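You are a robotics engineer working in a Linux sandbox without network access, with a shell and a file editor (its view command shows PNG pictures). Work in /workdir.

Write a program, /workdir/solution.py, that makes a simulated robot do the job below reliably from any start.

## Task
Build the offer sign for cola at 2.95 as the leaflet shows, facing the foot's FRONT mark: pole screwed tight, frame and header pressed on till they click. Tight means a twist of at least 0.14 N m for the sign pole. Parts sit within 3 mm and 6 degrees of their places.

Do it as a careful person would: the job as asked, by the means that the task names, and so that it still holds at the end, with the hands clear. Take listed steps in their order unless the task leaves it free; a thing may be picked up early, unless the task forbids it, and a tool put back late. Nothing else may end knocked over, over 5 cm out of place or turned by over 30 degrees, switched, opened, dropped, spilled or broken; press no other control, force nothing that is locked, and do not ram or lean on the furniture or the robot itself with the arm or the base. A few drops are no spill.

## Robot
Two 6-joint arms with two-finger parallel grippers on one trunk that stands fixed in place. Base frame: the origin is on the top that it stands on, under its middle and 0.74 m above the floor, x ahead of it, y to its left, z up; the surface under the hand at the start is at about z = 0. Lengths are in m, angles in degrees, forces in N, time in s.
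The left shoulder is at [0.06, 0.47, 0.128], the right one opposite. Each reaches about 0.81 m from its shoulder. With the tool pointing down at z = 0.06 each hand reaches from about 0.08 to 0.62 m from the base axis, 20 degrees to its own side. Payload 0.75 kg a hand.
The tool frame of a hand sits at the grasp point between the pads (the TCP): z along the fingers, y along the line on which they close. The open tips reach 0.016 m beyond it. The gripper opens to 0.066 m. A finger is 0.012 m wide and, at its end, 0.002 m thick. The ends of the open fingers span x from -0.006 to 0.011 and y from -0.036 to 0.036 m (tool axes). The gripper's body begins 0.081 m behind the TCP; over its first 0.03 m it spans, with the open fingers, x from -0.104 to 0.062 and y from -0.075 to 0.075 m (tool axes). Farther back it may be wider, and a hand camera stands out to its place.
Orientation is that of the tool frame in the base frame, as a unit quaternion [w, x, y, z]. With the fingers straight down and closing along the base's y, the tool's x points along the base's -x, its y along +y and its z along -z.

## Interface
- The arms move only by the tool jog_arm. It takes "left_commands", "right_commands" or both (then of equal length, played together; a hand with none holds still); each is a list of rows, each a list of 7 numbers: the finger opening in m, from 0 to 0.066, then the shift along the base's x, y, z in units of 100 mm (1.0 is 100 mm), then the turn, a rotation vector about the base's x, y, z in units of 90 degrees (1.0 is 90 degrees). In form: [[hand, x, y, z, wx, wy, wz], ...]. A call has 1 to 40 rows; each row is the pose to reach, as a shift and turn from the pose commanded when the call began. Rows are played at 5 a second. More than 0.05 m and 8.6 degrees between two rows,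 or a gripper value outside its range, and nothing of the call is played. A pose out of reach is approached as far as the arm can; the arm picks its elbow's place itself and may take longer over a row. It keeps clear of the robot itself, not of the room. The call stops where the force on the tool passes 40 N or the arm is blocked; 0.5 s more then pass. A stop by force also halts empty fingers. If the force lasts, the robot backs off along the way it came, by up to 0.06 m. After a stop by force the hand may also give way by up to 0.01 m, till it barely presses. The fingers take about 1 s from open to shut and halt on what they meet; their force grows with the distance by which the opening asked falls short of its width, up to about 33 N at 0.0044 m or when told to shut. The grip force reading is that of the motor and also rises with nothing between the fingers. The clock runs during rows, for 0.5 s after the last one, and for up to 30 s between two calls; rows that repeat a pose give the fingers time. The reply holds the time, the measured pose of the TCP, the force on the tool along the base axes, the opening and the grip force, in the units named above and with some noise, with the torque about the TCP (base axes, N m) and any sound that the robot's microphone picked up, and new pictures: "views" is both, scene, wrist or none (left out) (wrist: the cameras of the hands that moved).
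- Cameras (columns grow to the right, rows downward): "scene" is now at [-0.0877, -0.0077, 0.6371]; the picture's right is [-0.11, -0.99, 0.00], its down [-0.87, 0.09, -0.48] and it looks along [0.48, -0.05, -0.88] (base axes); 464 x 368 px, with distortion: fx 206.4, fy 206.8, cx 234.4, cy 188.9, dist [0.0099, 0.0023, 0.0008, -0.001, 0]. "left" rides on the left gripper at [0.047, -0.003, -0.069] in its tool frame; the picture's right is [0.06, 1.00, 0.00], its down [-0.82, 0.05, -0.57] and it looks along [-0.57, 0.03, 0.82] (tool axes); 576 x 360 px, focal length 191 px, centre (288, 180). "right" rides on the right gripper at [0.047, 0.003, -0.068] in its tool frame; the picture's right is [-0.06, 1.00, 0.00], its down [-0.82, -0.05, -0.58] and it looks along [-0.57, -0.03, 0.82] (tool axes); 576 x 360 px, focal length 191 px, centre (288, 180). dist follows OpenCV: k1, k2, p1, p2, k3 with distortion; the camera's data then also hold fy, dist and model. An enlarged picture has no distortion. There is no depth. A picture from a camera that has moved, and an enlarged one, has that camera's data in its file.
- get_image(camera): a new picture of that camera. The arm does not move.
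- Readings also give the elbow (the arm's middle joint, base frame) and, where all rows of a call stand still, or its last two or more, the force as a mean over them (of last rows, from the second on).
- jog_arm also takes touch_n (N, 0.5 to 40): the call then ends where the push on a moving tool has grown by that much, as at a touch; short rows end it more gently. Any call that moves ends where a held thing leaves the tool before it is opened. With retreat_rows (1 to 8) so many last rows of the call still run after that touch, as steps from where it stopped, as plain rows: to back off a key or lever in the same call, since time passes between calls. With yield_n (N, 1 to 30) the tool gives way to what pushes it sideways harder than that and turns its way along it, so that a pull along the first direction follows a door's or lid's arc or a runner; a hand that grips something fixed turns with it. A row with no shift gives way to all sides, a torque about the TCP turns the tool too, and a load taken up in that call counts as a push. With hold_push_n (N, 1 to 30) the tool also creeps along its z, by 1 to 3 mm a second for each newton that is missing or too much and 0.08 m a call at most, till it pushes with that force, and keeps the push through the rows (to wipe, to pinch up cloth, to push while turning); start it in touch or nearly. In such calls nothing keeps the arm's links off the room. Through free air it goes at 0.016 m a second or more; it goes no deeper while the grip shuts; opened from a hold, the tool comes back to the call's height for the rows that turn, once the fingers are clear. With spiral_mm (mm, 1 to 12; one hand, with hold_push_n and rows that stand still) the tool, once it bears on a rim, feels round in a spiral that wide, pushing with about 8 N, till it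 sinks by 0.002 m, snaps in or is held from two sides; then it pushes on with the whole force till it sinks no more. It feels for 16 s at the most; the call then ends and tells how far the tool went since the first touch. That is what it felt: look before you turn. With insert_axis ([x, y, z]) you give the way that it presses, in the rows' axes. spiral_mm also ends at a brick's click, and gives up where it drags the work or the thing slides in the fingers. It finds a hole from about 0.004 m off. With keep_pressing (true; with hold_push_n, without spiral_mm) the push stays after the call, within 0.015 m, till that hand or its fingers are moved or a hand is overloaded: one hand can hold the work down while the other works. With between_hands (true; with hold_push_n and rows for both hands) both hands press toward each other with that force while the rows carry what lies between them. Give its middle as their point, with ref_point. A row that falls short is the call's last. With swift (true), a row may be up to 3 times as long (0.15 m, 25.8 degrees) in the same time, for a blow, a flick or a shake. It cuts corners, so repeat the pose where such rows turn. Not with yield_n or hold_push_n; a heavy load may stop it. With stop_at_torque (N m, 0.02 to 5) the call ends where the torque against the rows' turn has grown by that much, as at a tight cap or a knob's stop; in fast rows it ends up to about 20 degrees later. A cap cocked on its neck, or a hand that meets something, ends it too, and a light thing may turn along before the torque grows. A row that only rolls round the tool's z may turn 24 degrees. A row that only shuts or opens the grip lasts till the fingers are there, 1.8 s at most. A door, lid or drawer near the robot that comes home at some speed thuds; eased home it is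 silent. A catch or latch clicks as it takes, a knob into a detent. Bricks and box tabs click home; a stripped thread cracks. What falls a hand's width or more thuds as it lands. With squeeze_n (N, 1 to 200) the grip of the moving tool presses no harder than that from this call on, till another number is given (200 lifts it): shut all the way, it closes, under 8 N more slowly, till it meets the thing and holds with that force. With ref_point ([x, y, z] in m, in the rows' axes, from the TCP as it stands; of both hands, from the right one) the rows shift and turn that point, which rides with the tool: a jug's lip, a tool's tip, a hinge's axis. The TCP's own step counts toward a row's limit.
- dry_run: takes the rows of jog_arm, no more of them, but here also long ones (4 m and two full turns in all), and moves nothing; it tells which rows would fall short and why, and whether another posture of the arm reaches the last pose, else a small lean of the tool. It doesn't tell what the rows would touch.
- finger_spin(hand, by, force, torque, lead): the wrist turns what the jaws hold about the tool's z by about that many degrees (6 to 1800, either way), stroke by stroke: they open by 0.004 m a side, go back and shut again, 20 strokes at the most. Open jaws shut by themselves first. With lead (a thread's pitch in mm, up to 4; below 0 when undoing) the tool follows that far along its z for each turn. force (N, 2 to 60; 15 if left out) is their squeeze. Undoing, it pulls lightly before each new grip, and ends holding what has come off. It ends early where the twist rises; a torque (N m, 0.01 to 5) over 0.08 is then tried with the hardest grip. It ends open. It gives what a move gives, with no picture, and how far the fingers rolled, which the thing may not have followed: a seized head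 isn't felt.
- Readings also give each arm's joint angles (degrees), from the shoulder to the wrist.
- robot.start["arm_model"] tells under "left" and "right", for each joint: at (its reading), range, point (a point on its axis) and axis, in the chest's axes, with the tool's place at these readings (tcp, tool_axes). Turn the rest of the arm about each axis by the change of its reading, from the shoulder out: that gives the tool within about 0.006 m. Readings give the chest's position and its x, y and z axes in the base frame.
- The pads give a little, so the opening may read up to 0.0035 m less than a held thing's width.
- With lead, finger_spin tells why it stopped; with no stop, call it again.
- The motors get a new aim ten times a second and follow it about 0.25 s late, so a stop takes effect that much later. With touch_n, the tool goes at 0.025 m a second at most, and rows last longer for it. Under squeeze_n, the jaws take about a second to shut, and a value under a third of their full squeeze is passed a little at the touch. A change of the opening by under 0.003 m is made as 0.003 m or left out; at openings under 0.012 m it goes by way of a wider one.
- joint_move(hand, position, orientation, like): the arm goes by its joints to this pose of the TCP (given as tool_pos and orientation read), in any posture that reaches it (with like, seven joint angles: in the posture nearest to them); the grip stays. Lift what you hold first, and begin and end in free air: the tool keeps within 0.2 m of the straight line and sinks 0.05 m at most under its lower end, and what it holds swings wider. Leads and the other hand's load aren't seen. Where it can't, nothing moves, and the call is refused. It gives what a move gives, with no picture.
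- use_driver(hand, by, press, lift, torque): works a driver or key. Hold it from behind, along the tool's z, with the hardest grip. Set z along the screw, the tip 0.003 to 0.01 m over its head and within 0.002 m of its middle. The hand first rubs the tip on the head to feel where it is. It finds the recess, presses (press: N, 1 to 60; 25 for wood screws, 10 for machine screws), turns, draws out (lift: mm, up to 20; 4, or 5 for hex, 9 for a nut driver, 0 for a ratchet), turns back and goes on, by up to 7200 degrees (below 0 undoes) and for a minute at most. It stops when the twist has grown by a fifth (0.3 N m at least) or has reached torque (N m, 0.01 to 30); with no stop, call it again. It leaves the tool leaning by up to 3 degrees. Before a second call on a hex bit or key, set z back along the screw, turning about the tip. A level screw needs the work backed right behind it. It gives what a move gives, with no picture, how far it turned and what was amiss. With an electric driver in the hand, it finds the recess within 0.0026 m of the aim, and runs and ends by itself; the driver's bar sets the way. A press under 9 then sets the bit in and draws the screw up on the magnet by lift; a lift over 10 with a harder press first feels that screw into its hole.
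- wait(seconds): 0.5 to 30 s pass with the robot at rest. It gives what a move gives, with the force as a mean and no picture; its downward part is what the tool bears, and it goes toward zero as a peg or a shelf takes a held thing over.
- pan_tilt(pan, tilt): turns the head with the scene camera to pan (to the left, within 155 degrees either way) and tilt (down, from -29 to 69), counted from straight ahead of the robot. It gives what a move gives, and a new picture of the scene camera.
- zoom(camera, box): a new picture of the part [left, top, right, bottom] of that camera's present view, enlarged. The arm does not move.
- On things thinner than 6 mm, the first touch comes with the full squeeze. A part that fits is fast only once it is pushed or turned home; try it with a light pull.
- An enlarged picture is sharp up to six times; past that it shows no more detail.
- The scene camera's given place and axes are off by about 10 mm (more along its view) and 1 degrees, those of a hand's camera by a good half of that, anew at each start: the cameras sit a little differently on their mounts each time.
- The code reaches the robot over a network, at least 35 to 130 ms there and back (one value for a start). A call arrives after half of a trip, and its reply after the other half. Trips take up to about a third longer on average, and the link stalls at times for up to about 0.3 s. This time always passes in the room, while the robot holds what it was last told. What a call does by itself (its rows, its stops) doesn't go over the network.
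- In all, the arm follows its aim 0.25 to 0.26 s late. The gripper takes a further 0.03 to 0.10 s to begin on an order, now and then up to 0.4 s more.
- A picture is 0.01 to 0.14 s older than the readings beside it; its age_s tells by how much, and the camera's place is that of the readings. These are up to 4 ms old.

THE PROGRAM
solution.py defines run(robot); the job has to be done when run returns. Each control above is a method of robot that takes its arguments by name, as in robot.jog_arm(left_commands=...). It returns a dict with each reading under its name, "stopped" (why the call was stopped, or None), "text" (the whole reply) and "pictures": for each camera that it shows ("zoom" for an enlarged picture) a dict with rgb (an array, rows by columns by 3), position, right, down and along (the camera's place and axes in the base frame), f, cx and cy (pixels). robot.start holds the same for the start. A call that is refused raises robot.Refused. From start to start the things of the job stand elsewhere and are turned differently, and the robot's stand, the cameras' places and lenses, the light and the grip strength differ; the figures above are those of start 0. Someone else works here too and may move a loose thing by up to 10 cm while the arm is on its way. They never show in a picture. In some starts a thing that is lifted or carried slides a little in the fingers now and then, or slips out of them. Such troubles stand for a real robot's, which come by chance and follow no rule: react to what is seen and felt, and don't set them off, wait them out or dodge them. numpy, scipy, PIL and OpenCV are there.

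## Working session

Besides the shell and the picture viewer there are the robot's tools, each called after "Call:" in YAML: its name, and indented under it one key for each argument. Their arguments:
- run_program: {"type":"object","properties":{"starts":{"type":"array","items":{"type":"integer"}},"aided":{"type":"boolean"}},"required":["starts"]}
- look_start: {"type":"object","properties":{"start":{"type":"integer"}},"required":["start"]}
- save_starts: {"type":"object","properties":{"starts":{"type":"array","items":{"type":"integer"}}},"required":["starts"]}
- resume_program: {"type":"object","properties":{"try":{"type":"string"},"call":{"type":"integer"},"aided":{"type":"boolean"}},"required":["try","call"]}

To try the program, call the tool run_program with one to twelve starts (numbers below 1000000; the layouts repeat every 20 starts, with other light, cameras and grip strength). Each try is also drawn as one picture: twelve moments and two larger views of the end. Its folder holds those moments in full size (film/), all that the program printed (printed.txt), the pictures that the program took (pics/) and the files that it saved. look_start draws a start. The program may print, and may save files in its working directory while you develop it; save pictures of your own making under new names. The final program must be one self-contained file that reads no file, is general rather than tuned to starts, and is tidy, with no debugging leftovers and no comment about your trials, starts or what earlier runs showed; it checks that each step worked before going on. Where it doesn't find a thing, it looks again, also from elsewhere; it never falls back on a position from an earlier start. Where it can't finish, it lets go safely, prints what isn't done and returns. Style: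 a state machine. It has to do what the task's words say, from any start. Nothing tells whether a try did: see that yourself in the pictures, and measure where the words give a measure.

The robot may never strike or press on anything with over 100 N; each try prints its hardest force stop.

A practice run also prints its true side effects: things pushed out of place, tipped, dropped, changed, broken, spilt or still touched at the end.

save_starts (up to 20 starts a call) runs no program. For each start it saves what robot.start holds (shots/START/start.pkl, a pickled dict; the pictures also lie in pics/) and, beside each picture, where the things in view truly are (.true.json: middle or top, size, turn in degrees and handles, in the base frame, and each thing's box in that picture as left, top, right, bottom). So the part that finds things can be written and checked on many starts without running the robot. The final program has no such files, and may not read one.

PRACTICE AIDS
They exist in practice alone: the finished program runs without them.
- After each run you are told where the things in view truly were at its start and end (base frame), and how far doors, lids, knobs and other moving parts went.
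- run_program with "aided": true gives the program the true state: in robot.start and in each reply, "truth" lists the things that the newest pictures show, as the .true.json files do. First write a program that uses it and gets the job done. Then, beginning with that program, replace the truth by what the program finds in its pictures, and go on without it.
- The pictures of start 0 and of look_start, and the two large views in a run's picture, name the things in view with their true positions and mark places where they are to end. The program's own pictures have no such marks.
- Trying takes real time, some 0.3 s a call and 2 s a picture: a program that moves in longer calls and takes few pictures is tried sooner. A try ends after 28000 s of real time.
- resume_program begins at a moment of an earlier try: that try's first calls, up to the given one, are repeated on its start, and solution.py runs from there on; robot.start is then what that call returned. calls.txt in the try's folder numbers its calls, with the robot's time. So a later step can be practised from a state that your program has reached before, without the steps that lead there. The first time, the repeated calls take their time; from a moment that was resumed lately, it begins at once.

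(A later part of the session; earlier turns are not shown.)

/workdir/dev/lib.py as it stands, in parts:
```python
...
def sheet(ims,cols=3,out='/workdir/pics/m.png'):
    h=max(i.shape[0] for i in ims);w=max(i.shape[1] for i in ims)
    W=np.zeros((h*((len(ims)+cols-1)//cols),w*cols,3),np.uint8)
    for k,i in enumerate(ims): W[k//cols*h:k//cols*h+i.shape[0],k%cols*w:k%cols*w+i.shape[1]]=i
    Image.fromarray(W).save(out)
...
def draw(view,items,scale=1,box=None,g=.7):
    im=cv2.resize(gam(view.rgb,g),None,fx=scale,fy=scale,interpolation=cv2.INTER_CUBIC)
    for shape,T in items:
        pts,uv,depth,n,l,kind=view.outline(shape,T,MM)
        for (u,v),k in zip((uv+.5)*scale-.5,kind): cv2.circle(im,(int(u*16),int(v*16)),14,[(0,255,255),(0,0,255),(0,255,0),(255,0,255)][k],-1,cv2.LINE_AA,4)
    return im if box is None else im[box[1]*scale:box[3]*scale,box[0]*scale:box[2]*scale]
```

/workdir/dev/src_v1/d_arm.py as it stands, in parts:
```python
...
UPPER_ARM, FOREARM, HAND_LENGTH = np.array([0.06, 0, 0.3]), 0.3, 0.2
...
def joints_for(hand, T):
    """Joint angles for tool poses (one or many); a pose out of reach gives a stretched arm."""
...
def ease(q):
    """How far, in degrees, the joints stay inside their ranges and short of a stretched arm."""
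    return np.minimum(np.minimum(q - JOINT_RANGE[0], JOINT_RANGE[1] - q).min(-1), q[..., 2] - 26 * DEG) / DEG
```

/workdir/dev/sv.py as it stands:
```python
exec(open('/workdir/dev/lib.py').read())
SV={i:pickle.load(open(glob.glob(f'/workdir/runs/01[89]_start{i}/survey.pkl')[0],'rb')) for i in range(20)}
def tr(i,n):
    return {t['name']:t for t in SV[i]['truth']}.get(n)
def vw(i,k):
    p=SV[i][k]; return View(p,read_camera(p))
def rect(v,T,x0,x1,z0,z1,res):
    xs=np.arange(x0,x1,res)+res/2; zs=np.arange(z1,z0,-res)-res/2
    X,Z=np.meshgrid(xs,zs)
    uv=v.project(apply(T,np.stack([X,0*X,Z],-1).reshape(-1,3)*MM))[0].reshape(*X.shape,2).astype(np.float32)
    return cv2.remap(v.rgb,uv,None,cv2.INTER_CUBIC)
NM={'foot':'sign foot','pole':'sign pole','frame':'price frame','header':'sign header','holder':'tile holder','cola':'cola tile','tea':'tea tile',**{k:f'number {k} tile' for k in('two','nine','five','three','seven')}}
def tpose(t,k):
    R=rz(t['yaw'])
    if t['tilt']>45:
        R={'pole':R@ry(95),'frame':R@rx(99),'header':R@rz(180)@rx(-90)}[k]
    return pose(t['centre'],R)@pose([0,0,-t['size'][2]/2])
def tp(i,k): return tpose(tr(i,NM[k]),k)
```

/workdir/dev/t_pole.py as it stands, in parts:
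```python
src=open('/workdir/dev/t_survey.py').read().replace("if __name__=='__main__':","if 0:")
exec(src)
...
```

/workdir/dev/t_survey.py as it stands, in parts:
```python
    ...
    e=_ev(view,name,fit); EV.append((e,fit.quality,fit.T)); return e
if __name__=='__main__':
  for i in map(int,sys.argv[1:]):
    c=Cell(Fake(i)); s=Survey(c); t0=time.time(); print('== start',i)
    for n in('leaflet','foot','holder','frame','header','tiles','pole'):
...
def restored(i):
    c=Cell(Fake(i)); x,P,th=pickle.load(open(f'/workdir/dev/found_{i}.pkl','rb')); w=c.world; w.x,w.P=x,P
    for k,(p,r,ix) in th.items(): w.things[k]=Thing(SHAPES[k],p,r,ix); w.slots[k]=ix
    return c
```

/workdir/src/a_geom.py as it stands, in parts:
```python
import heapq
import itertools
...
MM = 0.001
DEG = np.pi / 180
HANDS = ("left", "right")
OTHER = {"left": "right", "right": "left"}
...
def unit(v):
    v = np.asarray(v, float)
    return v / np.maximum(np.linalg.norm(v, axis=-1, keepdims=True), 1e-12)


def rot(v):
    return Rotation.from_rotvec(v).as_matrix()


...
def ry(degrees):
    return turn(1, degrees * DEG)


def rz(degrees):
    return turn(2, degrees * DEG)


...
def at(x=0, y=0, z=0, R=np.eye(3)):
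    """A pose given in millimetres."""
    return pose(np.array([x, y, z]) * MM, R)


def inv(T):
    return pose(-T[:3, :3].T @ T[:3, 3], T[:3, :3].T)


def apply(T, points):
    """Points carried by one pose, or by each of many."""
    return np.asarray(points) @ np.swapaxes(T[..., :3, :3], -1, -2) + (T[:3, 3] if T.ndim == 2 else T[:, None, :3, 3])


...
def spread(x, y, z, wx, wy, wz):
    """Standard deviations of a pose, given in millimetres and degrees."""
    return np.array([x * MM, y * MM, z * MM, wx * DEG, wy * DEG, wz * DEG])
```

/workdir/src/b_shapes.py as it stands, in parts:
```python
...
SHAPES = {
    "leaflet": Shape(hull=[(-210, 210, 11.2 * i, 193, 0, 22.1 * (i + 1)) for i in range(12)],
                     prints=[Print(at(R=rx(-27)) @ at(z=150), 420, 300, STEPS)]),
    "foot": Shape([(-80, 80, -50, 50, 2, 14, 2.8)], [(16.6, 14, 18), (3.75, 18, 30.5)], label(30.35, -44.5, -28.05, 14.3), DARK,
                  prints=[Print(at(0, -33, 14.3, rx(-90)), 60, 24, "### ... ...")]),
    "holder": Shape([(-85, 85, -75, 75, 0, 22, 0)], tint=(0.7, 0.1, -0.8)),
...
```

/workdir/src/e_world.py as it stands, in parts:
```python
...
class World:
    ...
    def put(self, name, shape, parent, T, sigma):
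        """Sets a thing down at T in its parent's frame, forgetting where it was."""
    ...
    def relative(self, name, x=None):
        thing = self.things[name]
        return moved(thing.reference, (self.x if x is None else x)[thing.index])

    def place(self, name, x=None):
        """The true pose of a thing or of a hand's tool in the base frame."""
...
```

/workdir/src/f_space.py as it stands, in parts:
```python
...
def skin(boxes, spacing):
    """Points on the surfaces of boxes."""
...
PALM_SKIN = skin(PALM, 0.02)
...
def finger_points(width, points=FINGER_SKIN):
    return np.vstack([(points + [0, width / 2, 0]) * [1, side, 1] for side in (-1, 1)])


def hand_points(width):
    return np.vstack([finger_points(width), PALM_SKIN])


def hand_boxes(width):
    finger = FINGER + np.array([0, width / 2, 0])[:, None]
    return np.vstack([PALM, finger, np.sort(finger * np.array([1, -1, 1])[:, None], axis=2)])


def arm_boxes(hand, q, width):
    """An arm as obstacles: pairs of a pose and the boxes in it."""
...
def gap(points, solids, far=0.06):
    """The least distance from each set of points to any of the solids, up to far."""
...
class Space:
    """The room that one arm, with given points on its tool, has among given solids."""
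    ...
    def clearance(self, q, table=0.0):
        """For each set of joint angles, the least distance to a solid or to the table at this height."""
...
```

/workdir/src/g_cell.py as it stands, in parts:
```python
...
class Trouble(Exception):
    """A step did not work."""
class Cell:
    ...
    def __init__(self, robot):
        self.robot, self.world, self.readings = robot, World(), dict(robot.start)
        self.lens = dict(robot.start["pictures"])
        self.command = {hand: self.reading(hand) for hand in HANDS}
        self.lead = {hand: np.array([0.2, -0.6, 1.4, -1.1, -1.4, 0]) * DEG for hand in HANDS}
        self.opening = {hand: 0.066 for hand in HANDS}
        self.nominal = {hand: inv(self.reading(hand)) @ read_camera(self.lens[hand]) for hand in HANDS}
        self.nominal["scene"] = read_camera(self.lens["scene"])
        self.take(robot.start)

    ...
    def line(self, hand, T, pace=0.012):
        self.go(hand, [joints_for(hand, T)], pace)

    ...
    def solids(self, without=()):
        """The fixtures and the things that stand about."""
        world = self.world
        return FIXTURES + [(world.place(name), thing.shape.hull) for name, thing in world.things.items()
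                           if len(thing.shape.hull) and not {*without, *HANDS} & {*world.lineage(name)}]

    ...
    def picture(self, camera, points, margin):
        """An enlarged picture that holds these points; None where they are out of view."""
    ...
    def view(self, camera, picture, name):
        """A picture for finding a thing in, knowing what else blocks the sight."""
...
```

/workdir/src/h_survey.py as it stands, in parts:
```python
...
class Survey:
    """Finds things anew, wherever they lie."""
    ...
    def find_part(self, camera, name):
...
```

```bash
cd /workdir; cat > src/i_plan.py <<'E'


# ---------------------------------------------------------------- grasps and plans

# In the leaflet's order: where each part goes on its parent, how far above that (mm) it
# begins to enter, and whether it has to be pressed till it clicks.
Seat = namedtuple("Seat", "parent T entry clicks")
SEATS = {
    "pole": Seat("foot", at(z=22), 9, False),
    "frame": Seat("foot", at(z=80), 12, True),
    "cola": Seat("frame", at(-60.3, 0, 18), 44, False),
    "two": Seat("frame", at(-5.1, 0, 18), 44, False),
    "nine": Seat("frame", at(39.1, 0, 18), 44, False),
    "five": Seat("frame", at(77.3, 0, 18), 44, False),
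    "header": Seat("frame", at(z=75), 10, True),
}
X, Y, Z = np.eye(3)
TILTS = (0, -15, 15, -30, 30, -45, 45)

# The tool's pose in the part's frame, the part's width there, and whether it can be mounted so.
Grasp = namedtuple("Grasp", "T width cost mounts")
Step = namedtuple("Step", "state hand grasp T")


def pinches(points, closing, pointing, tilts, width, cost=0.0, mounts=False):
    """Grasps with the pads' middle at these points (mm), each way round and tilted about the closing line."""
    return [Grasp(at(*point, np.c_[np.cross(side * closing, pointing), side * closing, pointing] @ ry(tilt)) @ at(-2, 0, -8),
                  width * MM, cost + (tilt / 50) ** 2, mounts) for point in points for side in (1, -1) for tilt in tilts]


def tile_grasps(half):
    edge = half - 7
    return (pinches([(0, 0, 60)], Y, -Z, TILTS, 4, mounts=True)
            + pinches([(-edge, 0, 59), (edge, 0, 59)], Y, -Z, TILTS, 4, 1.0, mounts=True)
            + pinches([(edge, 0, 14)], Y, -X, (0, -30, 30), 4, 0.5) + pinches([(-edge, 0, 14)], Y, X, (0, -30, 30), 4, 0.5)
            + [grasp for side in (1, -1) if half < 25
               for grasp in pinches([(0, side * 7, 20)], X, -side * Y, TILTS[:3], 2 * half, 1.0)])


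GRASPS = {
    "pole": [grasp for roll in range(0, 180, 30) for grasp in
             pinches([(0, 0, 44)], rz(roll) @ Y, -Z, (0, -30, 30, -45, 45, -60, 60, -75, 75, -90, 90), 22, mounts=True)],
    "frame": (pinches([(0, 0, 14)], Y, -Z, (0, -10, 10), 24, mounts=True)
              + pinches([(-80, 0, 14), (80, 0, 14)], Y, -Z, TILTS, 24, 0.5)
              + pinches([(58.2, 0.2, 52)], Y, -Z, TILTS, 11.6)
              + pinches([(x, 14.2, 9) for x in (-65, -40, 40, 65)], Z, -Y, TILTS[:3], 18, 1.0)
              + pinches([(x, -7, 9) for x in (-60, 39)], Z, Y, TILTS[:3], 18, 1.0)),
    "header": (pinches([(0, 0, 27)], Y, -Z, TILTS, 16, mounts=True)
               + pinches([(-60, 0, 27), (60, 0, 27)], Y, -Z, TILTS, 16)
               + pinches([(-60, 0, 11), (60, 0, 11)], Y, Z, TILTS, 16)
               + [grasp for side in (1, -1)
                  for grasp in pinches([(x, side * 3.5, 19) for x in (-65, -45, 45, 65)], Z, -side * Y, TILTS[:5], 38, 0.5)]),
    "cola": tile_grasps(33),
    **{name: tile_grasps(16) for name in ("two", "nine", "five")},
}


def spread_for(grasp):
    """How far the fingers open to come round a part."""
    return min(grasp.width + 0.02, 0.066)


def rate(hand, poses, width, solids):
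    """The cost of standing at these poses, which grows as the joints' range or the room runs out."""
    q = joints_for(hand, np.array(poses))
    if ease(q).min() < 3:
        return np.inf
    room = np.array([ease(q).min() / 20, Space(hand, finger_points(width), solids).clearance(q, -0.001).min() / 0.01,
                     Space(hand, PALM_SKIN, solids).clearance(q).min() / 0.03])
    return 3 * (np.maximum(1 - room, 0) ** 2).sum() if room.min() >= 0.15 else np.inf


class Planner:
    """Chooses the hands and grasps by which one part gets to its seat, handing it over where needed."""

    def __init__(self, cell, name):
        self.cell, self.world, self.name = cell, cell.world, name
        self.solids, self.hull = cell.solids(without=[name]), [(np.eye(4), SHAPES[name].hull)]
        self.grasps = [grasp for grasp in GRASPS[name] if gap(apply(grasp.T, PALM_SKIN), self.hull) > 0.003]
        self.rates, self.meetings = {}, {}

    def rate(self, hand, poses, width):
        key = (hand, width, (np.round(poses, 4) + 0.0).tobytes())
        if key not in self.rates:
            self.rates[key] = rate(hand, poses, width, self.solids)
        return self.rates[key]

    def pick_cost(self, hand, grasp):
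        T = self.world.place(self.name) @ grasp.T
        return self.rate(hand, [T, T @ at(z=-45), T @ at(z=-90), at(z=50) @ T], spread_for(grasp))

    def mounting(self, hand, grasp):
        """The cost of mounting with this grasp, and the best way round for the part on its parent."""
        seat, options = SEATS[self.name], [(np.inf, None)]
        for yaw in range(0, 360, 30) if self.name == "pole" else [0]:
            S = seat.T @ at(R=rz(yaw))
            T = self.world.place(seat.parent) @ S @ grasp.T
            options.append((self.rate(hand, [T, T @ at(z=-45), at(z=seat.entry + 40) @ T], spread_for(grasp)), S))
        return min(options, key=lambda option: option[0])

    def meeting(self, giver, first, second):
        """The part's pose at which it can pass from the first grasp to the other hand's second, or None."""
        taker, random = OTHER[giver], np.random.default_rng(0)
        tools = {giver: np.array([first.T @ at(z=-back) for back in (0, 25, 50)]),
                 taker: np.array([second.T @ at(z=-back) for back in (0, 45, 90)])}
        for (a, b), (grasp, other) in zip(((giver, taker), (taker, giver)), ((first, second), (second, first))):
            if gap(apply(tools[a], hand_points(spread_for(grasp))), [(other.T, hand_boxes(spread_for(other)))]).min() < 0.012:
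                return None
        wrists = {hand: apply(tools[hand][0], -HAND_LENGTH * Z) for hand in HANDS}
        middle, across = (first.T[:3, 3] + second.T[:3, 3]) / 2, unit(wrists["left"] - wrists["right"])
        ahead = unit(np.cross(across, wrists["left"] - middle + 1e-4))
        R = rot(random.uniform(-1, 1, (1500, 3)) * [0.5, 1.2, 0.6]) @ np.array([ahead, across, np.cross(ahead, across)])
        T = np.tile(np.eye(4), (len(R), 1, 1))
        T[:, :3, :3], T[:, :3, 3] = R, random.uniform((0.2, -0.12, 0.2), (0.42, 0.12, 0.34), (len(R), 3)) - R @ middle
        q = {hand: joints_for(hand, T[:, None] @ tools[hand]) for hand in HANDS}
        easy = np.minimum(*(ease(q[hand]).min(1) for hand in HANDS))
        for i in np.argsort(-easy)[:60]:
            load = apply(T[i], skin(SHAPES[self.name].hull, 0.02))
            if easy[i] > 10 and gap(load, self.solids) > 0.04 and all(
                    Space(hand, hand_points(0.04), self.solids).clearance(q[hand][i]).min() > 0.035 and
                    Space(hand, PALM_SKIN, arm_boxes(OTHER[hand], q[OTHER[hand]][i, 0], 0.04)[1:]).clearance(q[hand][i]).min() > 0.035
                    for hand in HANDS):
                return T[i]
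        return None

    def can_meet(self, giver, i, j):
        if (giver, i, j) not in self.meetings:
            self.meetings[giver, i, j] = self.meeting(giver, self.grasps[i], self.grasps[j])
        return self.meetings[giver, i, j] is not None

    def next_step(self):
        """The first step of the cheapest plan."""
        holder, grasps = self.world.things[self.name].parent, self.grasps
        indices = range(len(grasps))
        if holder in HANDS:
            grasps.append(self.cell.grasp[holder]._replace(T=inv(self.world.relative(self.name))))
            firsts = [(holder, len(grasps) - 1, 0)]
        else:
            firsts = [(hand, i, self.pick_cost(hand, grasps[i])) for hand in HANDS for i in indices]
        lasts = {(hand, i): self.mounting(hand, grasp) for hand in HANDS for i, grasp in enumerate(grasps) if grasp.mounts}
        plans = []
        for (hand, i, pick), ((last, k), (mount, _)) in itertools.product(firsts, lasts.items()):
            if pick + mount < np.inf:
                if hand == last and i == k:
                    plans.append((pick + mount + grasps[i].cost, hand, (i,)))
                elif k in indices:
                    chains = [(i, k)] if hand != last else [(i, j, k) for j in indices if self.name != "pole"]
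                    plans += [(pick + mount + sum(4 + grasps[j].cost for j in chain) - 4, hand, chain) for chain in chains]
        for _, hand, chain in sorted(plans):
            if all(self.can_meet(*edge) for edge in zip((hand, OTHER[hand]), chain, chain[1:])):
                if holder not in HANDS:
                    return Step("pick", hand, grasps[chain[0]], None)
                if len(chain) == 1:
                    return Step("mount", hand, grasps[chain[0]], lasts[hand, chain[0]][1])
                return Step("hand_over", OTHER[hand], grasps[chain[1]], self.meetings[hand, chain[0], chain[1]])
        raise Trouble(f"there is no way to bring the {self.name} to its place")
E
sed -i 's/^import heapq$//' src/a_geom.py; sed -i '1{/^$/d}' src/a_geom.py
python3 - <<'E'
s=open('/workdir/src/g_cell.py').read()
s=s.replace("""        self.opening = {hand: 0.066 for hand in HANDS}
""","""        self.opening, self.grasp = {hand: 0.066 for hand in HANDS}, {}
""")
open('/workdir/src/g_cell.py','w').write(s)
E
cat > dev/t_plan.py <<'E'
exec(open('/workdir/dev/t_survey.py').read().replace("if __name__=='__main__':","if 0:"))
def desc(g):
    p=apply(g.T,[.002,0,.008])*1e3; z=g.T[:3,2]; return f"pad{p.round().astype(int).tolist()} z{z.round(2).tolist()} x{g.T[:3,0].round(1).tolist()}"
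for i in map(int,sys.argv[1:]):
    c=restored(i); w=c.world; w.things.pop('pole',None); Survey(c).find_part('scene','pole'); print('== start',i)
    for name,seat in SEATS.items():
        t0=time.time(); out=[]
        try:
            while True:
                P=Planner(c,name); s=P.next_step()
                if s.state=='mount':
                    T=w.place(seat.parent)@s.T@s.grasp.T
                    out.append('mount c%.1f e%.0f'%(P.mounting(s.hand,s.grasp)[0],ease(joints_for(s.hand,T)))); break
                out.append(f'{s.state} {s.hand[0]} {desc(s.grasp)}'+(' c%.1f'%P.pick_cost(s.hand,s.grasp) if s.state=='pick' else ''))
                c.grasp[s.hand]=s.grasp; w.put(name,SHAPES[name],s.hand,inv(s.grasp.T),spread(1,1,1,1,1,1))
        except Trouble as e: out.append('FAILED')
        w.put(name,SHAPES[name],seat.parent,seat.T,spread(1,1,1,1,1,1))
        print('  ',name,' | '.join(out),'%.1fs'%(time.time()-t0))
E
export OMP_NUM_THREADS=1 OPENBLAS_NUM_THREADS=1; timeout 550 python3 dev/t_plan.py 0 1 13 17 > /tmp/a.txt 2>&1 & timeout 550 python3 dev/t_plan.py 10 16 19 > /tmp/b.txt 2>&1; wait; cat /tmp/a.txt /tmp/b.txt
```

```text
== start 0
   pole pick l pad[0, 0, 44] z[0.87, 0.0, -0.5] x[-0.5, 0.0, -0.9] c1.6 | mount c0.0 e23 1.1s
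   frame pick l pad[-65, 14, 9] z[0.0, -1.0, 0.0] x[1.0, 0.0, 0.0] c0.0 | hand_over r pad[0, 0, 14] z[-0.17, 0.0, -0.98] x[-1.0, 0.0, 0.2] | mount c0.0 e36 0.2s
   cola pick r pad[0, 0, 60] z[0.26, 0.0, -0.97] x[1.0, 0.0, 0.3] c0.0 | mount c0.4 e15 0.4s
   two pick r pad[0, 0, 60] z[0.5, 0.0, -0.87] x[0.9, 0.0, 0.5] c0.0 | mount c0.2 e22 0.4s
   nine pick r pad[0, 0, 60] z[0.0, 0.0, -1.0] x[1.0, 0.0, 0.0] c0.2 | mount c1.6 e5 0.3s
   five pick r pad[9, 0, 59] z[0.26, 0.0, -0.97] x[1.0, 0.0, 0.3] c1.6 | mount c1.8 e6 0.3s
   header pick l pad[-65, -4, 19] z[0.26, 0.97, 0.0] x[1.0, -0.3, 0.0] c1.5 | hand_over r pad[0, 0, 27] z[0.0, 0.0, -1.0] x[-1.0, 0.0, 0.0] | mount c0.0 e33 0.3s
== start 1
   pole pick l pad[0, 0, 44] z[0.97, 0.0, -0.26] x[-0.3, 0.0, -1.0] c2.1 | mount c1.3 e16 1.2s
   frame pick l pad[0, 0, 14] z[0.0, 0.0, -1.0] x[-1.0, 0.0, 0.0] c0.3 | mount c0.0 e49 0.2s
   cola pick l pad[0, 0, 60] z[0.26, 0.0, -0.97] x[-1.0, 0.0, -0.3] c0.9 | mount c1.5 e24 0.3s
   two pick r pad[0, 0, 60] z[-0.71, 0.0, -0.71] x[0.7, 0.0, -0.7] c0.0 | mount c2.6 e28 0.4s
   nine pick l pad[0, 0, 60] z[0.71, 0.0, -0.71] x[0.7, 0.0, 0.7] c0.7 | mount c3.9 e17 1.2s
   five pick l pad[0, 0, 60] z[0.26, 0.0, -0.97] x[-1.0, 0.0, -0.3] c0.4 | mount c0.1 e35 0.5s
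   header pick l pad[0, 0, 27] z[0.0, 0.0, -1.0] x[-1.0, 0.0, 0.0] c0.0 | mount c0.0 e34 0.4s
== start 13
   pole pick l pad[0, 0, 44] z[0.0, 0.0, -1.0] x[1.0, 0.0, 0.0] c0.0 | mount c0.0 e23 1.4s
   frame pick l pad[0, 0, 14] z[0.0, 0.0, -1.0] x[-1.0, 0.0, 0.0] c0.3 | mount c0.0 e35 0.2s
   cola pick r pad[0, 0, 60] z[-0.5, 0.0, -0.87] x[0.9, 0.0, -0.5] c0.1 | mount c0.1 e42 0.3s
   two pick r pad[0, 0, 60] z[-0.26, 0.0, -0.97] x[1.0, 0.0, -0.3] c0.0 | mount c0.0 e43 0.3s
   nine pick r pad[0, 0, 60] z[-0.26, 0.0, -0.97] x[1.0, 0.0, -0.3] c0.0 | mount c0.0 e46 0.3s
   five pick r pad[0, 0, 60] z[0.0, 0.0, -1.0] x[1.0, 0.0, 0.0] c0.0 | mount c0.0 e36 0.4s
   header pick l pad[0, 0, 27] z[0.26, 0.0, -0.97] x[-1.0, 0.0, -0.3] c0.0 | mount c0.0 e46 0.3s
== start 17
   pole pick l pad[0, 0, 44] z[0.97, 0.0, -0.26] x[-0.3, 0.0, -1.0] c1.3 | mount c0.5 e23 1.1s
   frame pick l pad[-80, 0, 14] z[0.71, 0.0, -0.71] x[-0.7, 0.0, -0.7] c1.4 | hand_over r pad[0, 0, 14] z[-0.17, 0.0, -0.98] x[-1.0, 0.0, 0.2] | mount c0.0 e50 0.7s
   cola pick r pad[0, 0, 60] z[0.0, 0.0, -1.0] x[1.0, 0.0, 0.0] c0.0 | mount c0.0 e44 0.5s
   two pick r pad[0, 0, 60] z[0.0, 0.0, -1.0] x[-1.0, 0.0, 0.0] c0.0 | mount c0.0 e43 0.5s
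   nine pick r pad[0, 0, 60] z[0.0, 0.0, -1.0] x[-1.0, 0.0, 0.0] c0.0 | mount c0.0 e42 0.5s
   five pick r pad[0, 0, 60] z[0.0, 0.0, -1.0] x[-1.0, 0.0, 0.0] c0.0 | mount c0.0 e41 0.4s
   header pick l pad[-60, 0, 27] z[0.5, 0.0, -0.87] x[-0.9, 0.0, -0.5] c0.0 | hand_over r pad[0, 0, 27] z[-0.5, 0.0, -0.87] x[-0.9, 0.0, 0.5] | mount c0.2 e23 0.9s
== start 10
   pole FAILED 0.8s
   frame pick l pad[-65, 14, 9] z[0.26, -0.97, 0.0] x[-1.0, -0.3, 0.0] c0.1 | hand_over r pad[0, 0, 14] z[0.0, 0.0, -1.0] x[-1.0, 0.0, 0.0] | mount c0.0 e45 0.3s
   cola pick r pad[0, 0, 60] z[0.0, 0.0, -1.0] x[1.0, 0.0, 0.0] c0.0 | mount c0.9 e9 0.4s
   two pick r pad[0, 0, 60] z[0.5, 0.0, -0.87] x[0.9, 0.0, 0.5] c0.3 | mount c0.3 e20 0.3s
   nine pick r pad[0, 0, 60] z[0.26, 0.0, -0.97] x[1.0, 0.0, 0.3] c0.0 | mount c1.3 e8 0.4s
   five pick r pad[0, 0, 60] z[-0.26, 0.0, -0.97] x[1.0, 0.0, -0.3] c0.0 | hand_over l pad[9, 0, 14] z[-1.0, 0.0, 0.0] x[0.0, 0.0, 1.0] | hand_over r pad[0, 0, 60] z[0.26, 0.0, -0.97] x[-1.0, 0.0, -0.3] | mount c0.1 e40 1.6s
   header pick l pad[0, 0, 27] z[-0.26, 0.0, -0.97] x[-1.0, 0.0, 0.3] c0.0 | mount c0.0 e39 0.4s
== start 16
   pole pick l pad[0, 0, 44] z[0.0, 0.0, -1.0] x[-1.0, 0.0, 0.0] c0.0 | mount c0.0 e50 1.3s
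   frame pick l pad[-65, 14, 9] z[0.0, -1.0, 0.0] x[1.0, 0.0, 0.0] c0.0 | hand_over r pad[0, 0, 14] z[-0.17, 0.0, -0.98] x[-1.0, 0.0, 0.2] | mount c0.7 e23 0.3s
   cola pick r pad[-26, 0, 59] z[0.26, 0.0, -0.97] x[1.0, 0.0, 0.3] c0.0 | hand_over l pad[26, 0, 59] z[-0.71, 0.0, -0.71] x[0.7, 0.0, -0.7] | mount c0.5 e54 2.1s
   two pick l pad[-9, 0, 59] z[0.71, 0.0, -0.71] x[0.7, 0.0, 0.7] c0.5 | hand_over r pad[9, 0, 14] z[-1.0, 0.0, 0.0] x[0.0, 0.0, 1.0] | hand_over l pad[0, 0, 60] z[0.0, 0.0, -1.0] x[-1.0, 0.0, 0.0] | mount c0.0 e39 3.2s
   nine pick l pad[0, 0, 60] z[0.5, 0.0, -0.87] x[0.9, 0.0, 0.5] c1.2 | mount c0.8 e25 0.4s
   five pick l pad[0, 0, 60] z[0.5, 0.0, -0.87] x[-0.9, 0.0, -0.5] c0.0 | mount c0.5 e28 0.4s
   header pick l pad[-65, -3, 19] z[0.0, 1.0, 0.0] x[-1.0, 0.0, 0.0] c0.9 | hand_over r pad[60, 0, 11] z[0.0, 0.0, 1.0] x[1.0, 0.0, 0.0] | hand_over l pad[0, 0, 27] z[0.0, 0.0, -1.0] x[-1.0, 0.0, 0.0] | mount c0.0 e35 0.6s
== start 19
   pole pick l pad[0, 0, 44] z[0.87, 0.0, -0.5] x[-0.5, 0.0, -0.9] c1.5 | mount c0.0 e22 1.2s
   frame pick l pad[65, 14, 9] z[0.0, -1.0, 0.0] x[-1.0, 0.0, 0.0] c0.0 | hand_over r pad[0, 0, 14] z[0.17, 0.0, -0.98] x[-1.0, 0.0, -0.2] | mount c0.0 e38 0.3s
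   cola pick r pad[0, 0, 60] z[0.0, 0.0, -1.0] x[1.0, 0.0, 0.0] c0.0 | mount c0.1 e34 0.4s
   two pick r pad[0, 0, 60] z[0.26, 0.0, -0.97] x[1.0, 0.0, 0.3] c0.0 | mount c0.0 e39 0.3s
   nine pick r pad[0, 0, 60] z[0.5, 0.0, -0.87] x[0.9, 0.0, 0.5] c0.0 | mount c0.1 e44 0.3s
   five pick r pad[0, 0, 60] z[0.5, 0.0, -0.87] x[-0.9, 0.0, -0.5] c0.2 | mount c0.3 e37 0.2s
   header pick l pad[65, -3, 19] z[0.0, 1.0, 0.0] x[1.0, 0.0, 0.0] c1.0 | hand_over r pad[0, 0, 27] z[0.26, 0.0, -0.97] x[1.0, 0.0, 0.3] | mount c0.0 e37 0.3s
```

```bash
cd /workdir; export OMP_NUM_THREADS=1 OPENBLAS_NUM_THREADS=1; cat > /tmp/t.py <<'E'
exec(open('/workdir/dev/t_survey.py').read().replace("if __name__=='__main__':","if 0:"))
ims=[]
for i in (10,19,11):
    c=restored(i); w=c.world; w.things.pop('pole',None); Survey(c).find_part('scene','pole')
    T=inv(w.place('frame'))@w.place('pole'); print(i,'pole in frame',T[:3,3]*1e3,'axis',T[:3,2], 'truth centre in frame', apply(inv(tp(i,'frame')),tr(i,'sign pole')['centre'])*1e3)
    v=c.view('scene',c.picture('scene',apply(w.place('pole'),[[0,0,.03]]),.12),'pole')
    ims.append(draw(v,[(SH['pole'],w.place('pole')),(SH['frame'],w.place('frame'))],1))
sheet(ims,3)
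E
python3 /tmp/t.py
```

```text
10 pole in frame [17.952 13.53  83.914] axis [ 0.984 -0.101 -0.15 ] truth centre in frame [54.547 10.711 78.163]
19 pole in frame [136.418  20.742 128.806] axis [-0.341 -0.216 -0.915] truth centre in frame [123.42   13.156  93.602]
11 pole in frame [-176.286    9.833   54.887] axis [ 0.891 -0.149 -0.429] truth centre in frame [-142.984    4.48    38.826]
```

View /workdir/pics/m.png

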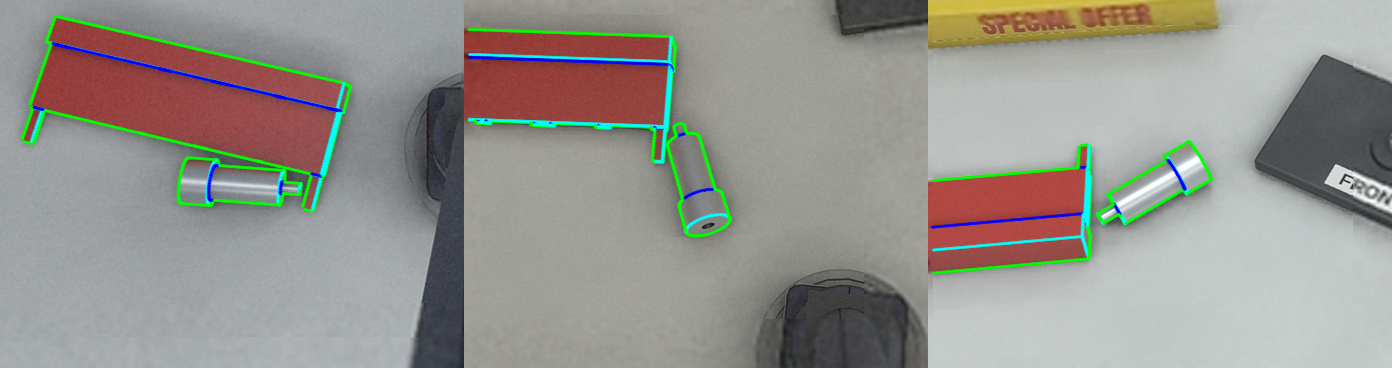

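```bash
cd /workdir; export OMP_NUM_THREADS=1 OPENBLAS_NUM_THREADS=1
python3 - <<'E'
import pickle
st=pickle.load(open('/workdir/shots/0/start.pkl','rb'))
m=st['arm_model']['left']
print(m.keys() if isinstance(m,dict) else m)
print([(j['range']) for j in m['joints']] if 'joints' in m else m)
s=open('/workdir/src/i_plan.py').read()
s=s.replace('''# The tool's pose in the part's frame, the part's width there, and whether it can be mounted so.
Grasp = namedtuple("Grasp", "T width cost mounts")''','''# The tool's pose in the part's frame, the part's width there, the opening with which
# the fingers come round it, and whether it can be mounted so.
Grasp = namedtuple("Grasp", "T width opening cost mounts")''')
s=s.replace("width, cost=0.0, mounts=False):","width, cost=0.0, mounts=False, spare=20):")
s=s.replace("width * MM, cost + (tilt / 50) ** 2, mounts) for point in points for side in (1, -1) for tilt in tilts]","width * MM, (width + spare) * MM, cost + (tilt / 50) ** 2, mounts)\n            for point in points for side in (1, -1) for tilt in tilts]")
s=s.replace('''    "pole": [grasp for roll in range(0, 180, 30) for grasp in
             pinches([(0, 0, 44)], rz(roll) @ Y, -Z, (0, -30, 30, -45, 45, -60, 60, -75, 75, -90, 90), 22, mounts=True)],
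''','''    "pole": [grasp for roll in range(0, 180, 30) for spare, cost in ((20, 0), (4, 2))
             for grasp in pinches([(0, 0, 44)], rz(roll) @ Y, -Z, range(-90, 91, 15), 22, cost, True, spare)],
''')
s=s.replace('''def spread_for(grasp):
    """How far the fingers open to come round a part."""
    return min(grasp.width + 0.02, 0.066)


''','')
s=s.replace("spread_for(grasp)","grasp.opening").replace("spread_for(other)","other.opening")
a=s.index("def rate(hand"); b=s.index("class Planner")
s=s[:a]+'''def rate(cell, hand, poses, opening, solids):
    """The cost of standing at these poses, which grows as the joints' range or the room runs out."""
    q = joints_for(hand, np.array(poses))
    easy = ease(q - cell.world.x[cell.world.zero[hand]]).min()
    if easy < 3:
        return np.inf
    fingertips = Space(hand, finger_points(opening), solids).clearance(q, -MM).min()
    palm = Space(hand, PALM_SKIN, solids).clearance(q).min()
    if fingertips < -4 * MM or palm < 4 * MM:
        return np.inf
    room = np.array([easy / 20, fingertips / 0.01, palm / 0.03])
    return 3 * (np.maximum(1 - room, 0) ** 2).sum() + 10 * (fingertips < 1.5 * MM)


'''+s[b:]
s=s.replace("rate(hand, poses, width, self.solids)","rate(self.cell, hand, poses, opening, self.solids)").replace("def rate(self, hand, poses, width):","def rate(self, hand, poses, opening):").replace("key = (hand, width,","key = (hand, opening,")
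s=s.replace("""        for (hand, i, pick), ((last, k), (mount, _)) in itertools.product(firsts, lasts.items()):
            if pick + mount < np.inf:
                if hand == last and i == k:
                    plans.append((pick + mount + grasps[i].cost, hand, (i,)))
                elif k in indices:
                    chains = [(i, k)] if hand != last else [(i, j, k) for j in indices if self.name != "pole"]
                    plans += [(pick + mount + sum(4 + grasps[j].cost for j in chain) - 4, hand, chain) for chain in chains]
""","""        for hand, i, pick in (first for first in firsts if first[2] < np.inf):
            for (last, k), (mount, _) in lasts.items():
                if hand == last and i == k:
                    chains = [(i,)]
                elif hand != last:
                    chains = [(i, k)] if k in indices else []
                else:
                    chains = [(i, j, k) for j in indices] if k in indices and self.name != "pole" else []
                plans += [(pick + mount + sum(5 + grasps[j].cost for j in chain), hand, chain) for chain in chains if mount < np.inf]
""")
open('/workdir/src/i_plan.py','w').write(s)
s=open('/workdir/dev/t_plan.py').read()
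s=s.replace("'mount c%.1f e%.0f'%(P.mounting(s.hand,s.grasp)[0],ease(joints_for(s.hand,T)))","'mount c%.1f'%P.mounting(s.hand,s.grasp)[0]+(str((joints_for(s.hand,T)/DEG).round()) if ease(joints_for(s.hand,T))<12 else '')")
s=s.replace('''f"pad{p.round().astype(int).tolist()} z{z.round(2).tolist()} x{g.T[:3,0].round(1).tolist()}"''','''f"{p[0]:.0f},{p[1]:.0f},{p[2]:.0f}/{np.arccos(-z[2])/DEG:.0f}"''')
s=s.replace("print('  ',name,' | '.join(out),'%.1fs'%(time.time()-t0))","print(name,' '.join(out).replace('hand_over','HO').replace('pick ','').replace('mount','M'),end='; ' if name!='header' else '\\n')").replace("print('== start',i)","print('==',i,end=' ')")
open('/workdir/dev/t_plan.py','w').write(s)
E
timeout 550 python3 dev/t_plan.py 0 1 2 3 4 5 6 7 8 9 > /tmp/a.txt 2>&1 & timeout 550 python3 dev/t_plan.py 10 11 12 13 14 15 16 17 18 19 > /tmp/b.txt 2>&1; wait; cat /tmp/a.txt /tmp/b.txt
```

```text
dict_keys(['at', 'range', 'point', 'axis', 'slides', 'tcp', 'tool_axes'])
{'at': [0.2, -3.71, 0.0, 89.62, -0.08, 94.96, 0.05], 'range': [[-175.0, 175.0], [-104.0, 70.0], [0.0, 0.0], [2.0, 178.0], [-175.0, 175.0], [-105.0, 126.0], [-175.0, 175.0]], 'point': [[0.06, 0.47, -0.048], [0.06, 0.47, 0.0], [0.06, 0.47, 0.0], [0.1, 0.4699, 0.3033], [0.2995, 0.4691, 0.3175], [0.3992, 0.4688, 0.3247], [0.3976, 0.4689, 0.2199]], 'axis': [[0.0, 0.0, -1.0], [0.0036, 1.0, 0.0], [0.0, 0.0, 0.0], [0.0036, 1.0, 0.0], [-0.9974, 0.0035, -0.0713], [0.0035, 1.0, 0.0014], [0.0151, -0.0014, 0.9999]], 'slides': [False, False, False, False, False, False, False], 'tcp': [0.3963, 0.4691, 0.1249], 'tool_axes': [[-0.9999, 0.0018, 0.0144], [0.0018, 1.0, 0.0014], [-0.0144, 0.0014, -0.9999]]}
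== 0 pole l 0,0,44/60 c1.6 M c0.0; frame l -65,14,9/90 c0.0 HO r 0,0,14/10 M c0.0; cola r 0,0,60/15 c0.0 M c0.4; two r 0,0,60/30 c0.0 M c0.2; nine r 0,0,60/0 c0.2 M c1.6[ 63.  25.  67.  -0.  88. 163.]; five r 9,0,59/15 c1.6 M c1.8[ 63.  24.  71.   4.  71. 162.]; header l -65,-4,19/90 c1.5 HO r 0,0,27/0 M c0.0
== 1 pole l 0,0,44/75 c2.1 M c1.3; frame l 0,0,14/0 c0.3 M c0.0; cola l 0,0,60/15 c0.9 M c1.5; two r 0,0,60/45 c0.0 M c2.6; nine l 0,0,60/45 c0.7 M c3.9; five l 0,0,60/15 c0.4 M c0.1; header l 0,0,27/0 c0.0 M c0.0
== 2 pole l 0,0,44/75 c3.6 M c1.1; frame l 0,0,14/0 c0.3 M c0.0; cola r 0,0,60/0 c0.0 M c0.0; two r 0,0,60/15 c0.0 M c0.0; nine r 0,0,60/30 c0.6 M c0.2; five r 0,0,60/30 c0.3 M c0.3; header l 0,0,27/0 c0.0 M c0.0
== 3 pole l 0,0,44/45 c2.9 M c0.0; frame l -80,0,14/45 c1.3 HO r 0,0,14/10 M c0.0; cola r 0,0,60/0 c0.0 M c0.1; two r 0,0,60/0 c0.0 M c0.0; nine r 0,0,60/0 c0.0 M c0.0; five r 0,0,60/0 c0.0 M c0.0; header l -65,-3,19/90 c1.0 HO r 0,0,27/15 M c0.0
== 4 pole l 0,0,44/75 c1.4 M c0.1; frame l 0,0,14/0 c0.3 M c0.0; cola r 0,0,60/30 c0.1 M c0.8; two r 0,0,60/30 c0.0 M c0.2; nine r 0,0,60/15 c0.0 M c0.0; five r 0,0,60/15 c0.0 M c0.0; header l 0,0,27/0 c0.0 M c0.0
== 5 pole l 0,0,44/75 c1.3 M c0.2; frame l 0,0,14/10 c0.5 M c0.0; cola r 26,0,59/30 c0.0 M c0.7; two r 0,0,60/30 c0.0 M c0.1; nine r 0,0,60/30 c0.0 M c0.1; five r 0,0,60/15 c0.0 M c0.0; header l 0,0,27/15 c0.0 M c0.1
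== 6 pole r 0,0,44/60 c3.7 M c0.8; frame l -80,0,14/45 c1.3 HO r 0,0,14/10 M c0.0; cola r 0,0,60/0 c0.0 M c0.0; two r 0,0,60/0 c0.0 M c0.0; nine r 0,0,60/0 c0.0 M c0.0; five r 0,0,60/0 c0.0 M c0.0; header l -65,-4,19/90 c1.6 HO r 0,0,27/0 M c0.0
== 7 pole r 0,0,44/45 c2.9 M c0.0; frame l -80,0,14/45 c1.3 HO r 0,0,14/10 M c0.0; cola r 0,0,60/0 c0.0 M c0.0; two r 0,0,60/0 c0.0 M c0.1; nine r 0,0,60/15 c0.1 M c0.0; five r 0,0,60/15 c0.0 M c1.1; header l 65,-3,19/90 c0.9 HO r 0,0,27/15 M c0.0
== 8 pole l 0,0,44/75 c1.5 M c1.2; frame l -80,0,14/45 c1.3 HO r 0,0,14/10 M c0.0; cola r 0,0,60/0 c0.0 M c0.0; two r 0,0,60/0 c0.0 M c0.0; nine r 0,0,60/0 c0.0 M c0.0; five r 0,0,60/0 c0.0 M c0.0; header l 65,-4,19/90 c2.0 HO r 0,0,27/30 M c0.1
== 9 pole FAILED; frame l 58,0,52/45 c0.8 HO r 0,0,14/10 M c0.3; cola r 0,0,60/30 c0.0 M c0.6; two r 0,0,60/30 c0.0 M c0.1; nine r 0,0,60/15 c0.0 M c0.3; five r 0,0,60/15 c0.0 M c0.0; header l 0,0,27/0 c0.0 M c0.0
== 10 pole FAILED; frame l -65,14,9/90 c0.1 HO r 0,0,14/0 M c0.0; cola r 0,0,60/0 c0.0 M c0.9[  79.    9.   90.    0.   81. -159.]; two r 0,0,60/30 c0.3 M c0.3; nine r 0,0,60/15 c0.0 M c1.3[  77.   18.   79.   -5.   69. -160.]; five r 0,0,60/15 c0.0 HO l 9,0,14/90 HO r 0,0,60/15 M c0.1; header l 0,0,27/15 c0.0 M c0.0
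== 11 pole l 0,0,44/90 c15.0 M c2.2; frame l -65,14,9/90 c0.0 HO r 0,0,14/10 M c0.0; cola r 0,0,60/30 c0.1 M c0.1; two r 0,0,60/15 c0.0 M c0.0; nine r 0,0,60/15 c0.0 M c0.0; five r 0,0,60/0 c0.0 M c0.0; header l 0,0,27/30 c0.0 M c0.0
== 12 pole l 0,0,44/60 c1.5 M c0.0; frame l -65,14,9/90 c0.0 HO r 0,0,14/10 M c0.0; cola r 0,0,60/15 c0.0 M c0.0; two r 0,0,60/0 c0.0 M c0.0; nine r 0,0,60/0 c0.0 M c0.0; five r 0,0,60/0 c0.0 M c0.0; header l 0,0,27/15 c0.0 M c0.0
== 13 pole l 0,0,44/0 c0.0 M c0.0; frame l 0,0,14/0 c0.3 M c0.0; cola r 0,0,60/30 c0.1 M c0.1; two r 0,0,60/15 c0.0 M c0.0; nine r 0,0,60/15 c0.0 M c0.0; five r 0,0,60/0 c0.0 M c0.0; header l 0,0,27/15 c0.0 M c0.0
== 14 pole l 0,0,44/75 c1.3 M c0.4; frame l -65,14,9/90 c0.0 HO r 0,0,14/10 M c0.0; cola r 0,0,60/30 c0.0 M c0.4; two r 0,0,60/30 c0.0 M c0.2; nine r 0,0,60/15 c0.0 M c0.1; five r 0,0,60/15 c0.0 M c0.0; header l 0,0,27/0 c0.0 M c0.0
== 15 pole l 0,0,44/75 c2.2 M c0.2; frame l 0,0,14/0 c0.3 M c0.0; cola r 0,0,60/0 c0.0 M c0.0; two r 0,0,60/15 c0.0 M c0.0; nine r 0,0,60/30 c0.0 M c0.2; five r 0,0,60/0 c0.0 HO l 9,0,14/90 HO r 0,0,60/30 M c0.2; header l 65,-3,19/90 c1.2 HO r 0,0,27/15 M c0.0
== 16 pole l 0,0,44/0 c0.0 M c0.0; frame l -65,14,9/90 c0.0 HO r 0,0,14/10 M c0.7; cola r -26,0,59/15 c0.0 HO l 26,0,59/45 M c0.5; two l -9,0,59/45 c0.5 HO r 9,0,14/90 HO l 0,0,60/0 M c0.0; nine l 0,0,60/30 c1.2 M c0.8; five l 0,0,60/30 c0.0 M c0.5; header l -65,-3,19/90 c0.9 HO r 60,0,11/180 HO l 0,0,27/0 M c0.0
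== 17 pole l 0,0,44/75 c1.3 M c0.5; frame l -80,0,14/45 c1.4 HO r 0,0,14/10 M c0.0; cola r 0,0,60/0 c0.0 M c0.0; two r 0,0,60/0 c0.0 M c0.0; nine r 0,0,60/0 c0.0 M c0.0; five r 0,0,60/0 c0.0 M c0.0; header l -60,0,27/30 c0.0 HO r 0,0,27/30 M c0.2
== 18 pole l 0,0,44/45 c3.5 M c0.0; frame l 0,0,14/0 c0.3 M c0.0; cola l 0,0,60/30 c0.0 M c0.1; two r 0,0,60/30 c0.0 M c0.2; nine r 0,0,60/15 c0.0 M c0.0; five r 0,0,60/0 c0.1 M c0.0; header l 0,0,27/0 c0.0 M c0.0
== 19 pole l 0,0,44/60 c1.5 M c0.0; frame l 65,14,9/90 c0.0 HO r 0,0,14/10 M c0.0; cola r 0,0,60/0 c0.0 M c0.1; two r 0,0,60/15 c0.0 M c0.0; nine r 0,0,60/30 c0.0 M c0.1; five r 0,0,60/30 c0.2 M c0.3; header l 65,-3,19/90 c1.0 HO r 0,0,27/15 M c0.0
```

```bash
cd /workdir; export OMP_NUM_THREADS=1 OPENBLAS_NUM_THREADS=1
sed -i 's/JOINT_RANGE = .*/JOINT_RANGE = np.array([[-172, -100, 6, -172, 8, -172], [172, 68, 172, 172, 123, 172]]) * DEG/' src/d_arm.py
sed -i 's#room = np.array(\[easy / 20,#room = np.array([easy / 14,#' src/i_plan.py
cat > /tmp/t.py <<'E'
exec(open('/workdir/dev/t_survey.py').read().replace("if __name__=='__main__':","if 0:"))
for i in map(int,sys.argv[1:]):
    c=restored(i); w=c.world; w.things.pop('pole',None); Survey(c).find_part('scene','pole')
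    P=Planner(c,'pole'); print('==',i,w.place('pole')[:3,3],w.place('pole')[:3,2],'foot',w.place('foot')[:3,3])
    for g in P.grasps[:52]:
        T=w.place('pole')@g.T
        if T[2,2]>-.5 or g.cost<2 and 0: continue
        out=''
        for h in HANDS:
            q=joints_for(h,np.array([T, T @ at(z=-45), T @ at(z=-90), at(z=50) @ T]))
            out+=' | %s e%.0f f%.1f p%.1f M%.1f'%(h[0],ease(q).min(),1e3*Space(h,finger_points(g.opening),P.solids).clearance(q,-MM).min(),1e3*Space(h,PALM_SKIN,P.solids).clearance(q).min(),P.mounting(h,g)[0])
        print('tilt %.0f open %.0f cam-z %.1f'%(np.arccos(-g.T[2,2])/DEG,g.opening*1e3,g.T[2,0]),out)
E
python3 /tmp/t.py 9 10 11
```

```text
== 9 [0.122 0.211 0.016] [-0.177  0.981 -0.08 ] foot [0.194 0.04  0.   ]
tilt 90 open 42 cam-z -1.0  | l e-4 f4.8 p11.0 Minf | r e-15 f-12.7 p50.7 M3.0
tilt 75 open 42 cam-z -1.0  | l e-0 f3.5 p-18.4 M0.4 | r e-15 f-15.8 p24.9 M0.4
tilt 60 open 42 cam-z -0.9  | l e-3 f2.8 p-45.2 M0.0 | r e-15 f-12.6 p6.0 M0.0
tilt 45 open 42 cam-z -0.7  | l e-9 f-24.3 p-62.8 M0.0 | r e-20 f-9.5 p-17.7 M0.0
tilt 45 open 42 cam-z 0.7  | l e-8 f-21.2 p-39.7 M0.0 | r e-20 f-8.4 p-1.5 M0.0
tilt 60 open 42 cam-z 0.9  | l e-3 f2.6 p-5.6 M0.9 | r e-15 f-13.3 p8.9 M0.9
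tilt 75 open 42 cam-z 1.0  | l e14 f3.3 p34.6 Minf | r e-15 f-16.0 p21.1 Minf
tilt 90 open 42 cam-z 1.0  | l e25 f4.8 p60.0 Minf | r e-15 f-12.4 p47.2 Minf
tilt 90 open 26 cam-z -1.0  | l e-4 f4.8 p11.0 Minf | r e-15 f-12.7 p50.7 M3.0
tilt 75 open 26 cam-z -1.0  | l e-0 f3.5 p-18.4 M0.4 | r e-15 f-15.8 p24.9 M0.4
tilt 60 open 26 cam-z -0.9  | l e-3 f2.8 p-45.2 M0.0 | r e-15 f-12.6 p6.0 M0.0
tilt 45 open 26 cam-z -0.7  | l e-9 f-24.3 p-62.8 M0.0 | r e-20 f-8.3 p-17.7 M0.0
tilt 45 open 26 cam-z 0.7  | l e-8 f-21.2 p-39.7 M0.0 | r e-20 f-7.9 p-1.5 M0.0
tilt 60 open 26 cam-z 0.9  | l e-3 f2.6 p-5.6 M0.9 | r e-15 f-13.3 p8.9 M0.9
tilt 75 open 26 cam-z 1.0  | l e14 f3.3 p34.6 Minf | r e-15 f-16.0 p21.1 Minf
tilt 90 open 26 cam-z 1.0  | l e25 f4.8 p60.0 Minf | r e-15 f-12.4 p47.2 Minf
== 10 [-0.016  0.197  0.016] [-0.064 -0.995 -0.079] foot [ 0.172 -0.021  0.   ]
tilt 90 open 42 cam-z -1.0  | l e47 f-5.2 p-15.6 Minf | r e-15 f-22.8 p-30.1 Minf
tilt 75 open 42 cam-z -1.0  | l e34 f-8.1 p-31.7 M1.1 | r e5 f-27.0 p-31.7 M0.5
tilt 60 open 42 cam-z -0.9  | l e17 f-39.9 p-39.9 M0.0 | r e13 f-39.9 p-39.9 M0.0
tilt 45 open 42 cam-z -0.7  | l e-1 f-63.6 p-63.6 M0.0 | r e4 f-63.6 p-63.6 M0.0
tilt 45 open 42 cam-z 0.7  | l e-2 f-62.5 p-62.5 M0.0 | r e4 f-62.5 p-62.5 M0.0
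tilt 60 open 42 cam-z 0.9  | l e-2 f-39.0 p-39.0 M0.9 | r e24 f-39.0 p-39.0 M0.9
tilt 75 open 42 cam-z 1.0  | l e-1 f-5.4 p-6.4 Minf | r e18 f-24.3 p-24.3 Minf
tilt 90 open 42 cam-z 1.0  | l e1 f-5.2 p45.1 Minf | r e-15 f-22.3 p-22.3 Minf
tilt 90 open 26 cam-z -1.0  | l e47 f-2.2 p-15.6 Minf | r e-15 f-22.8 p-30.1 Minf
tilt 75 open 26 cam-z -1.0  | l e34 f-8.1 p-31.7 M1.1 | r e5 f-27.0 p-31.7 M0.5
tilt 60 open 26 cam-z -0.9  | l e17 f-39.9 p-39.9 M0.0 | r e13 f-39.9 p-39.9 M0.0
tilt 45 open 26 cam-z -0.7  | l e-1 f-63.6 p-63.6 M0.0 | r e4 f-63.6 p-63.6 M0.0
tilt 45 open 26 cam-z 0.7  | l e-2 f-62.5 p-62.5 M0.0 | r e4 f-62.5 p-62.5 M0.0
tilt 60 open 26 cam-z 0.9  | l e-2 f-39.0 p-39.0 M0.9 | r e24 f-39.0 p-39.0 M0.9
tilt 75 open 26 cam-z 1.0  | l e-1 f-5.2 p-6.4 Minf | r e18 f-24.3 p-24.3 Minf
tilt 90 open 26 cam-z 1.0  | l e1 f-2.2 p45.1 Minf | r e-15 f-22.3 p-22.3 Minf
== 11 [0.305 0.108 0.016] [-0.57   0.818 -0.082] foot [ 0.319 -0.021  0.   ]
tilt 90 open 42 cam-z -1.0  | l e-7 f4.7 p60.0 M2.1 | r e-15 f-4.0 p60.0 M3.1
tilt 75 open 42 cam-z -1.0  | l e-7 f3.3 p42.4 M0.1 | r e-15 f-7.4 p49.5 M0.1
tilt 60 open 42 cam-z -0.9  | l e-5 f2.7 p7.0 M0.0 | r e-15 f-6.5 p19.4 M0.0
tilt 45 open 42 cam-z -0.7  | l e-5 f-3.1 p-12.7 M0.0 | r e-15 f-4.9 p-16.1 M0.0
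tilt 45 open 42 cam-z 0.7  | l e-6 f0.1 p-7.4 M0.0 | r e-15 f-5.5 p7.0 M0.0
tilt 60 open 42 cam-z 0.9  | l e-4 f2.4 p9.6 M0.9 | r e-15 f-7.0 p25.6 M0.9
tilt 75 open 42 cam-z 1.0  | l e19 f3.2 p31.3 Minf | r e-15 f-7.5 p46.8 Minf
tilt 90 open 42 cam-z 1.0  | l e40 f4.7 p50.9 Minf | r e-15 f-3.8 p49.6 Minf
tilt 90 open 26 cam-z -1.0  | l e-7 f4.7 p60.0 M2.1 | r e-15 f-4.0 p60.0 M3.1
tilt 75 open 26 cam-z -1.0  | l e-7 f3.3 p42.4 M0.1 | r e-15 f-7.4 p49.5 M0.1
tilt 60 open 26 cam-z -0.9  | l e-5 f2.7 p7.0 M0.0 | r e-15 f-6.5 p19.4 M0.0
tilt 45 open 26 cam-z -0.7  | l e-5 f-4.1 p-12.7 M0.0 | r e-15 f-2.5 p-16.1 M0.0
tilt 45 open 26 cam-z 0.7  | l e-6 f-1.6 p-7.4 M0.0 | r e-15 f-1.6 p7.0 M0.0
tilt 60 open 26 cam-z 0.9  | l e-4 f2.4 p9.6 M0.9 | r e-15 f-7.0 p25.6 M0.9
tilt 75 open 26 cam-z 1.0  | l e19 f3.2 p31.3 Minf | r e-15 f-7.5 p46.8 Minf
tilt 90 open 26 cam-z 1.0  | l e40 f4.7 p50.9 Minf | r e-15 f-3.8 p49.6 Minf
```

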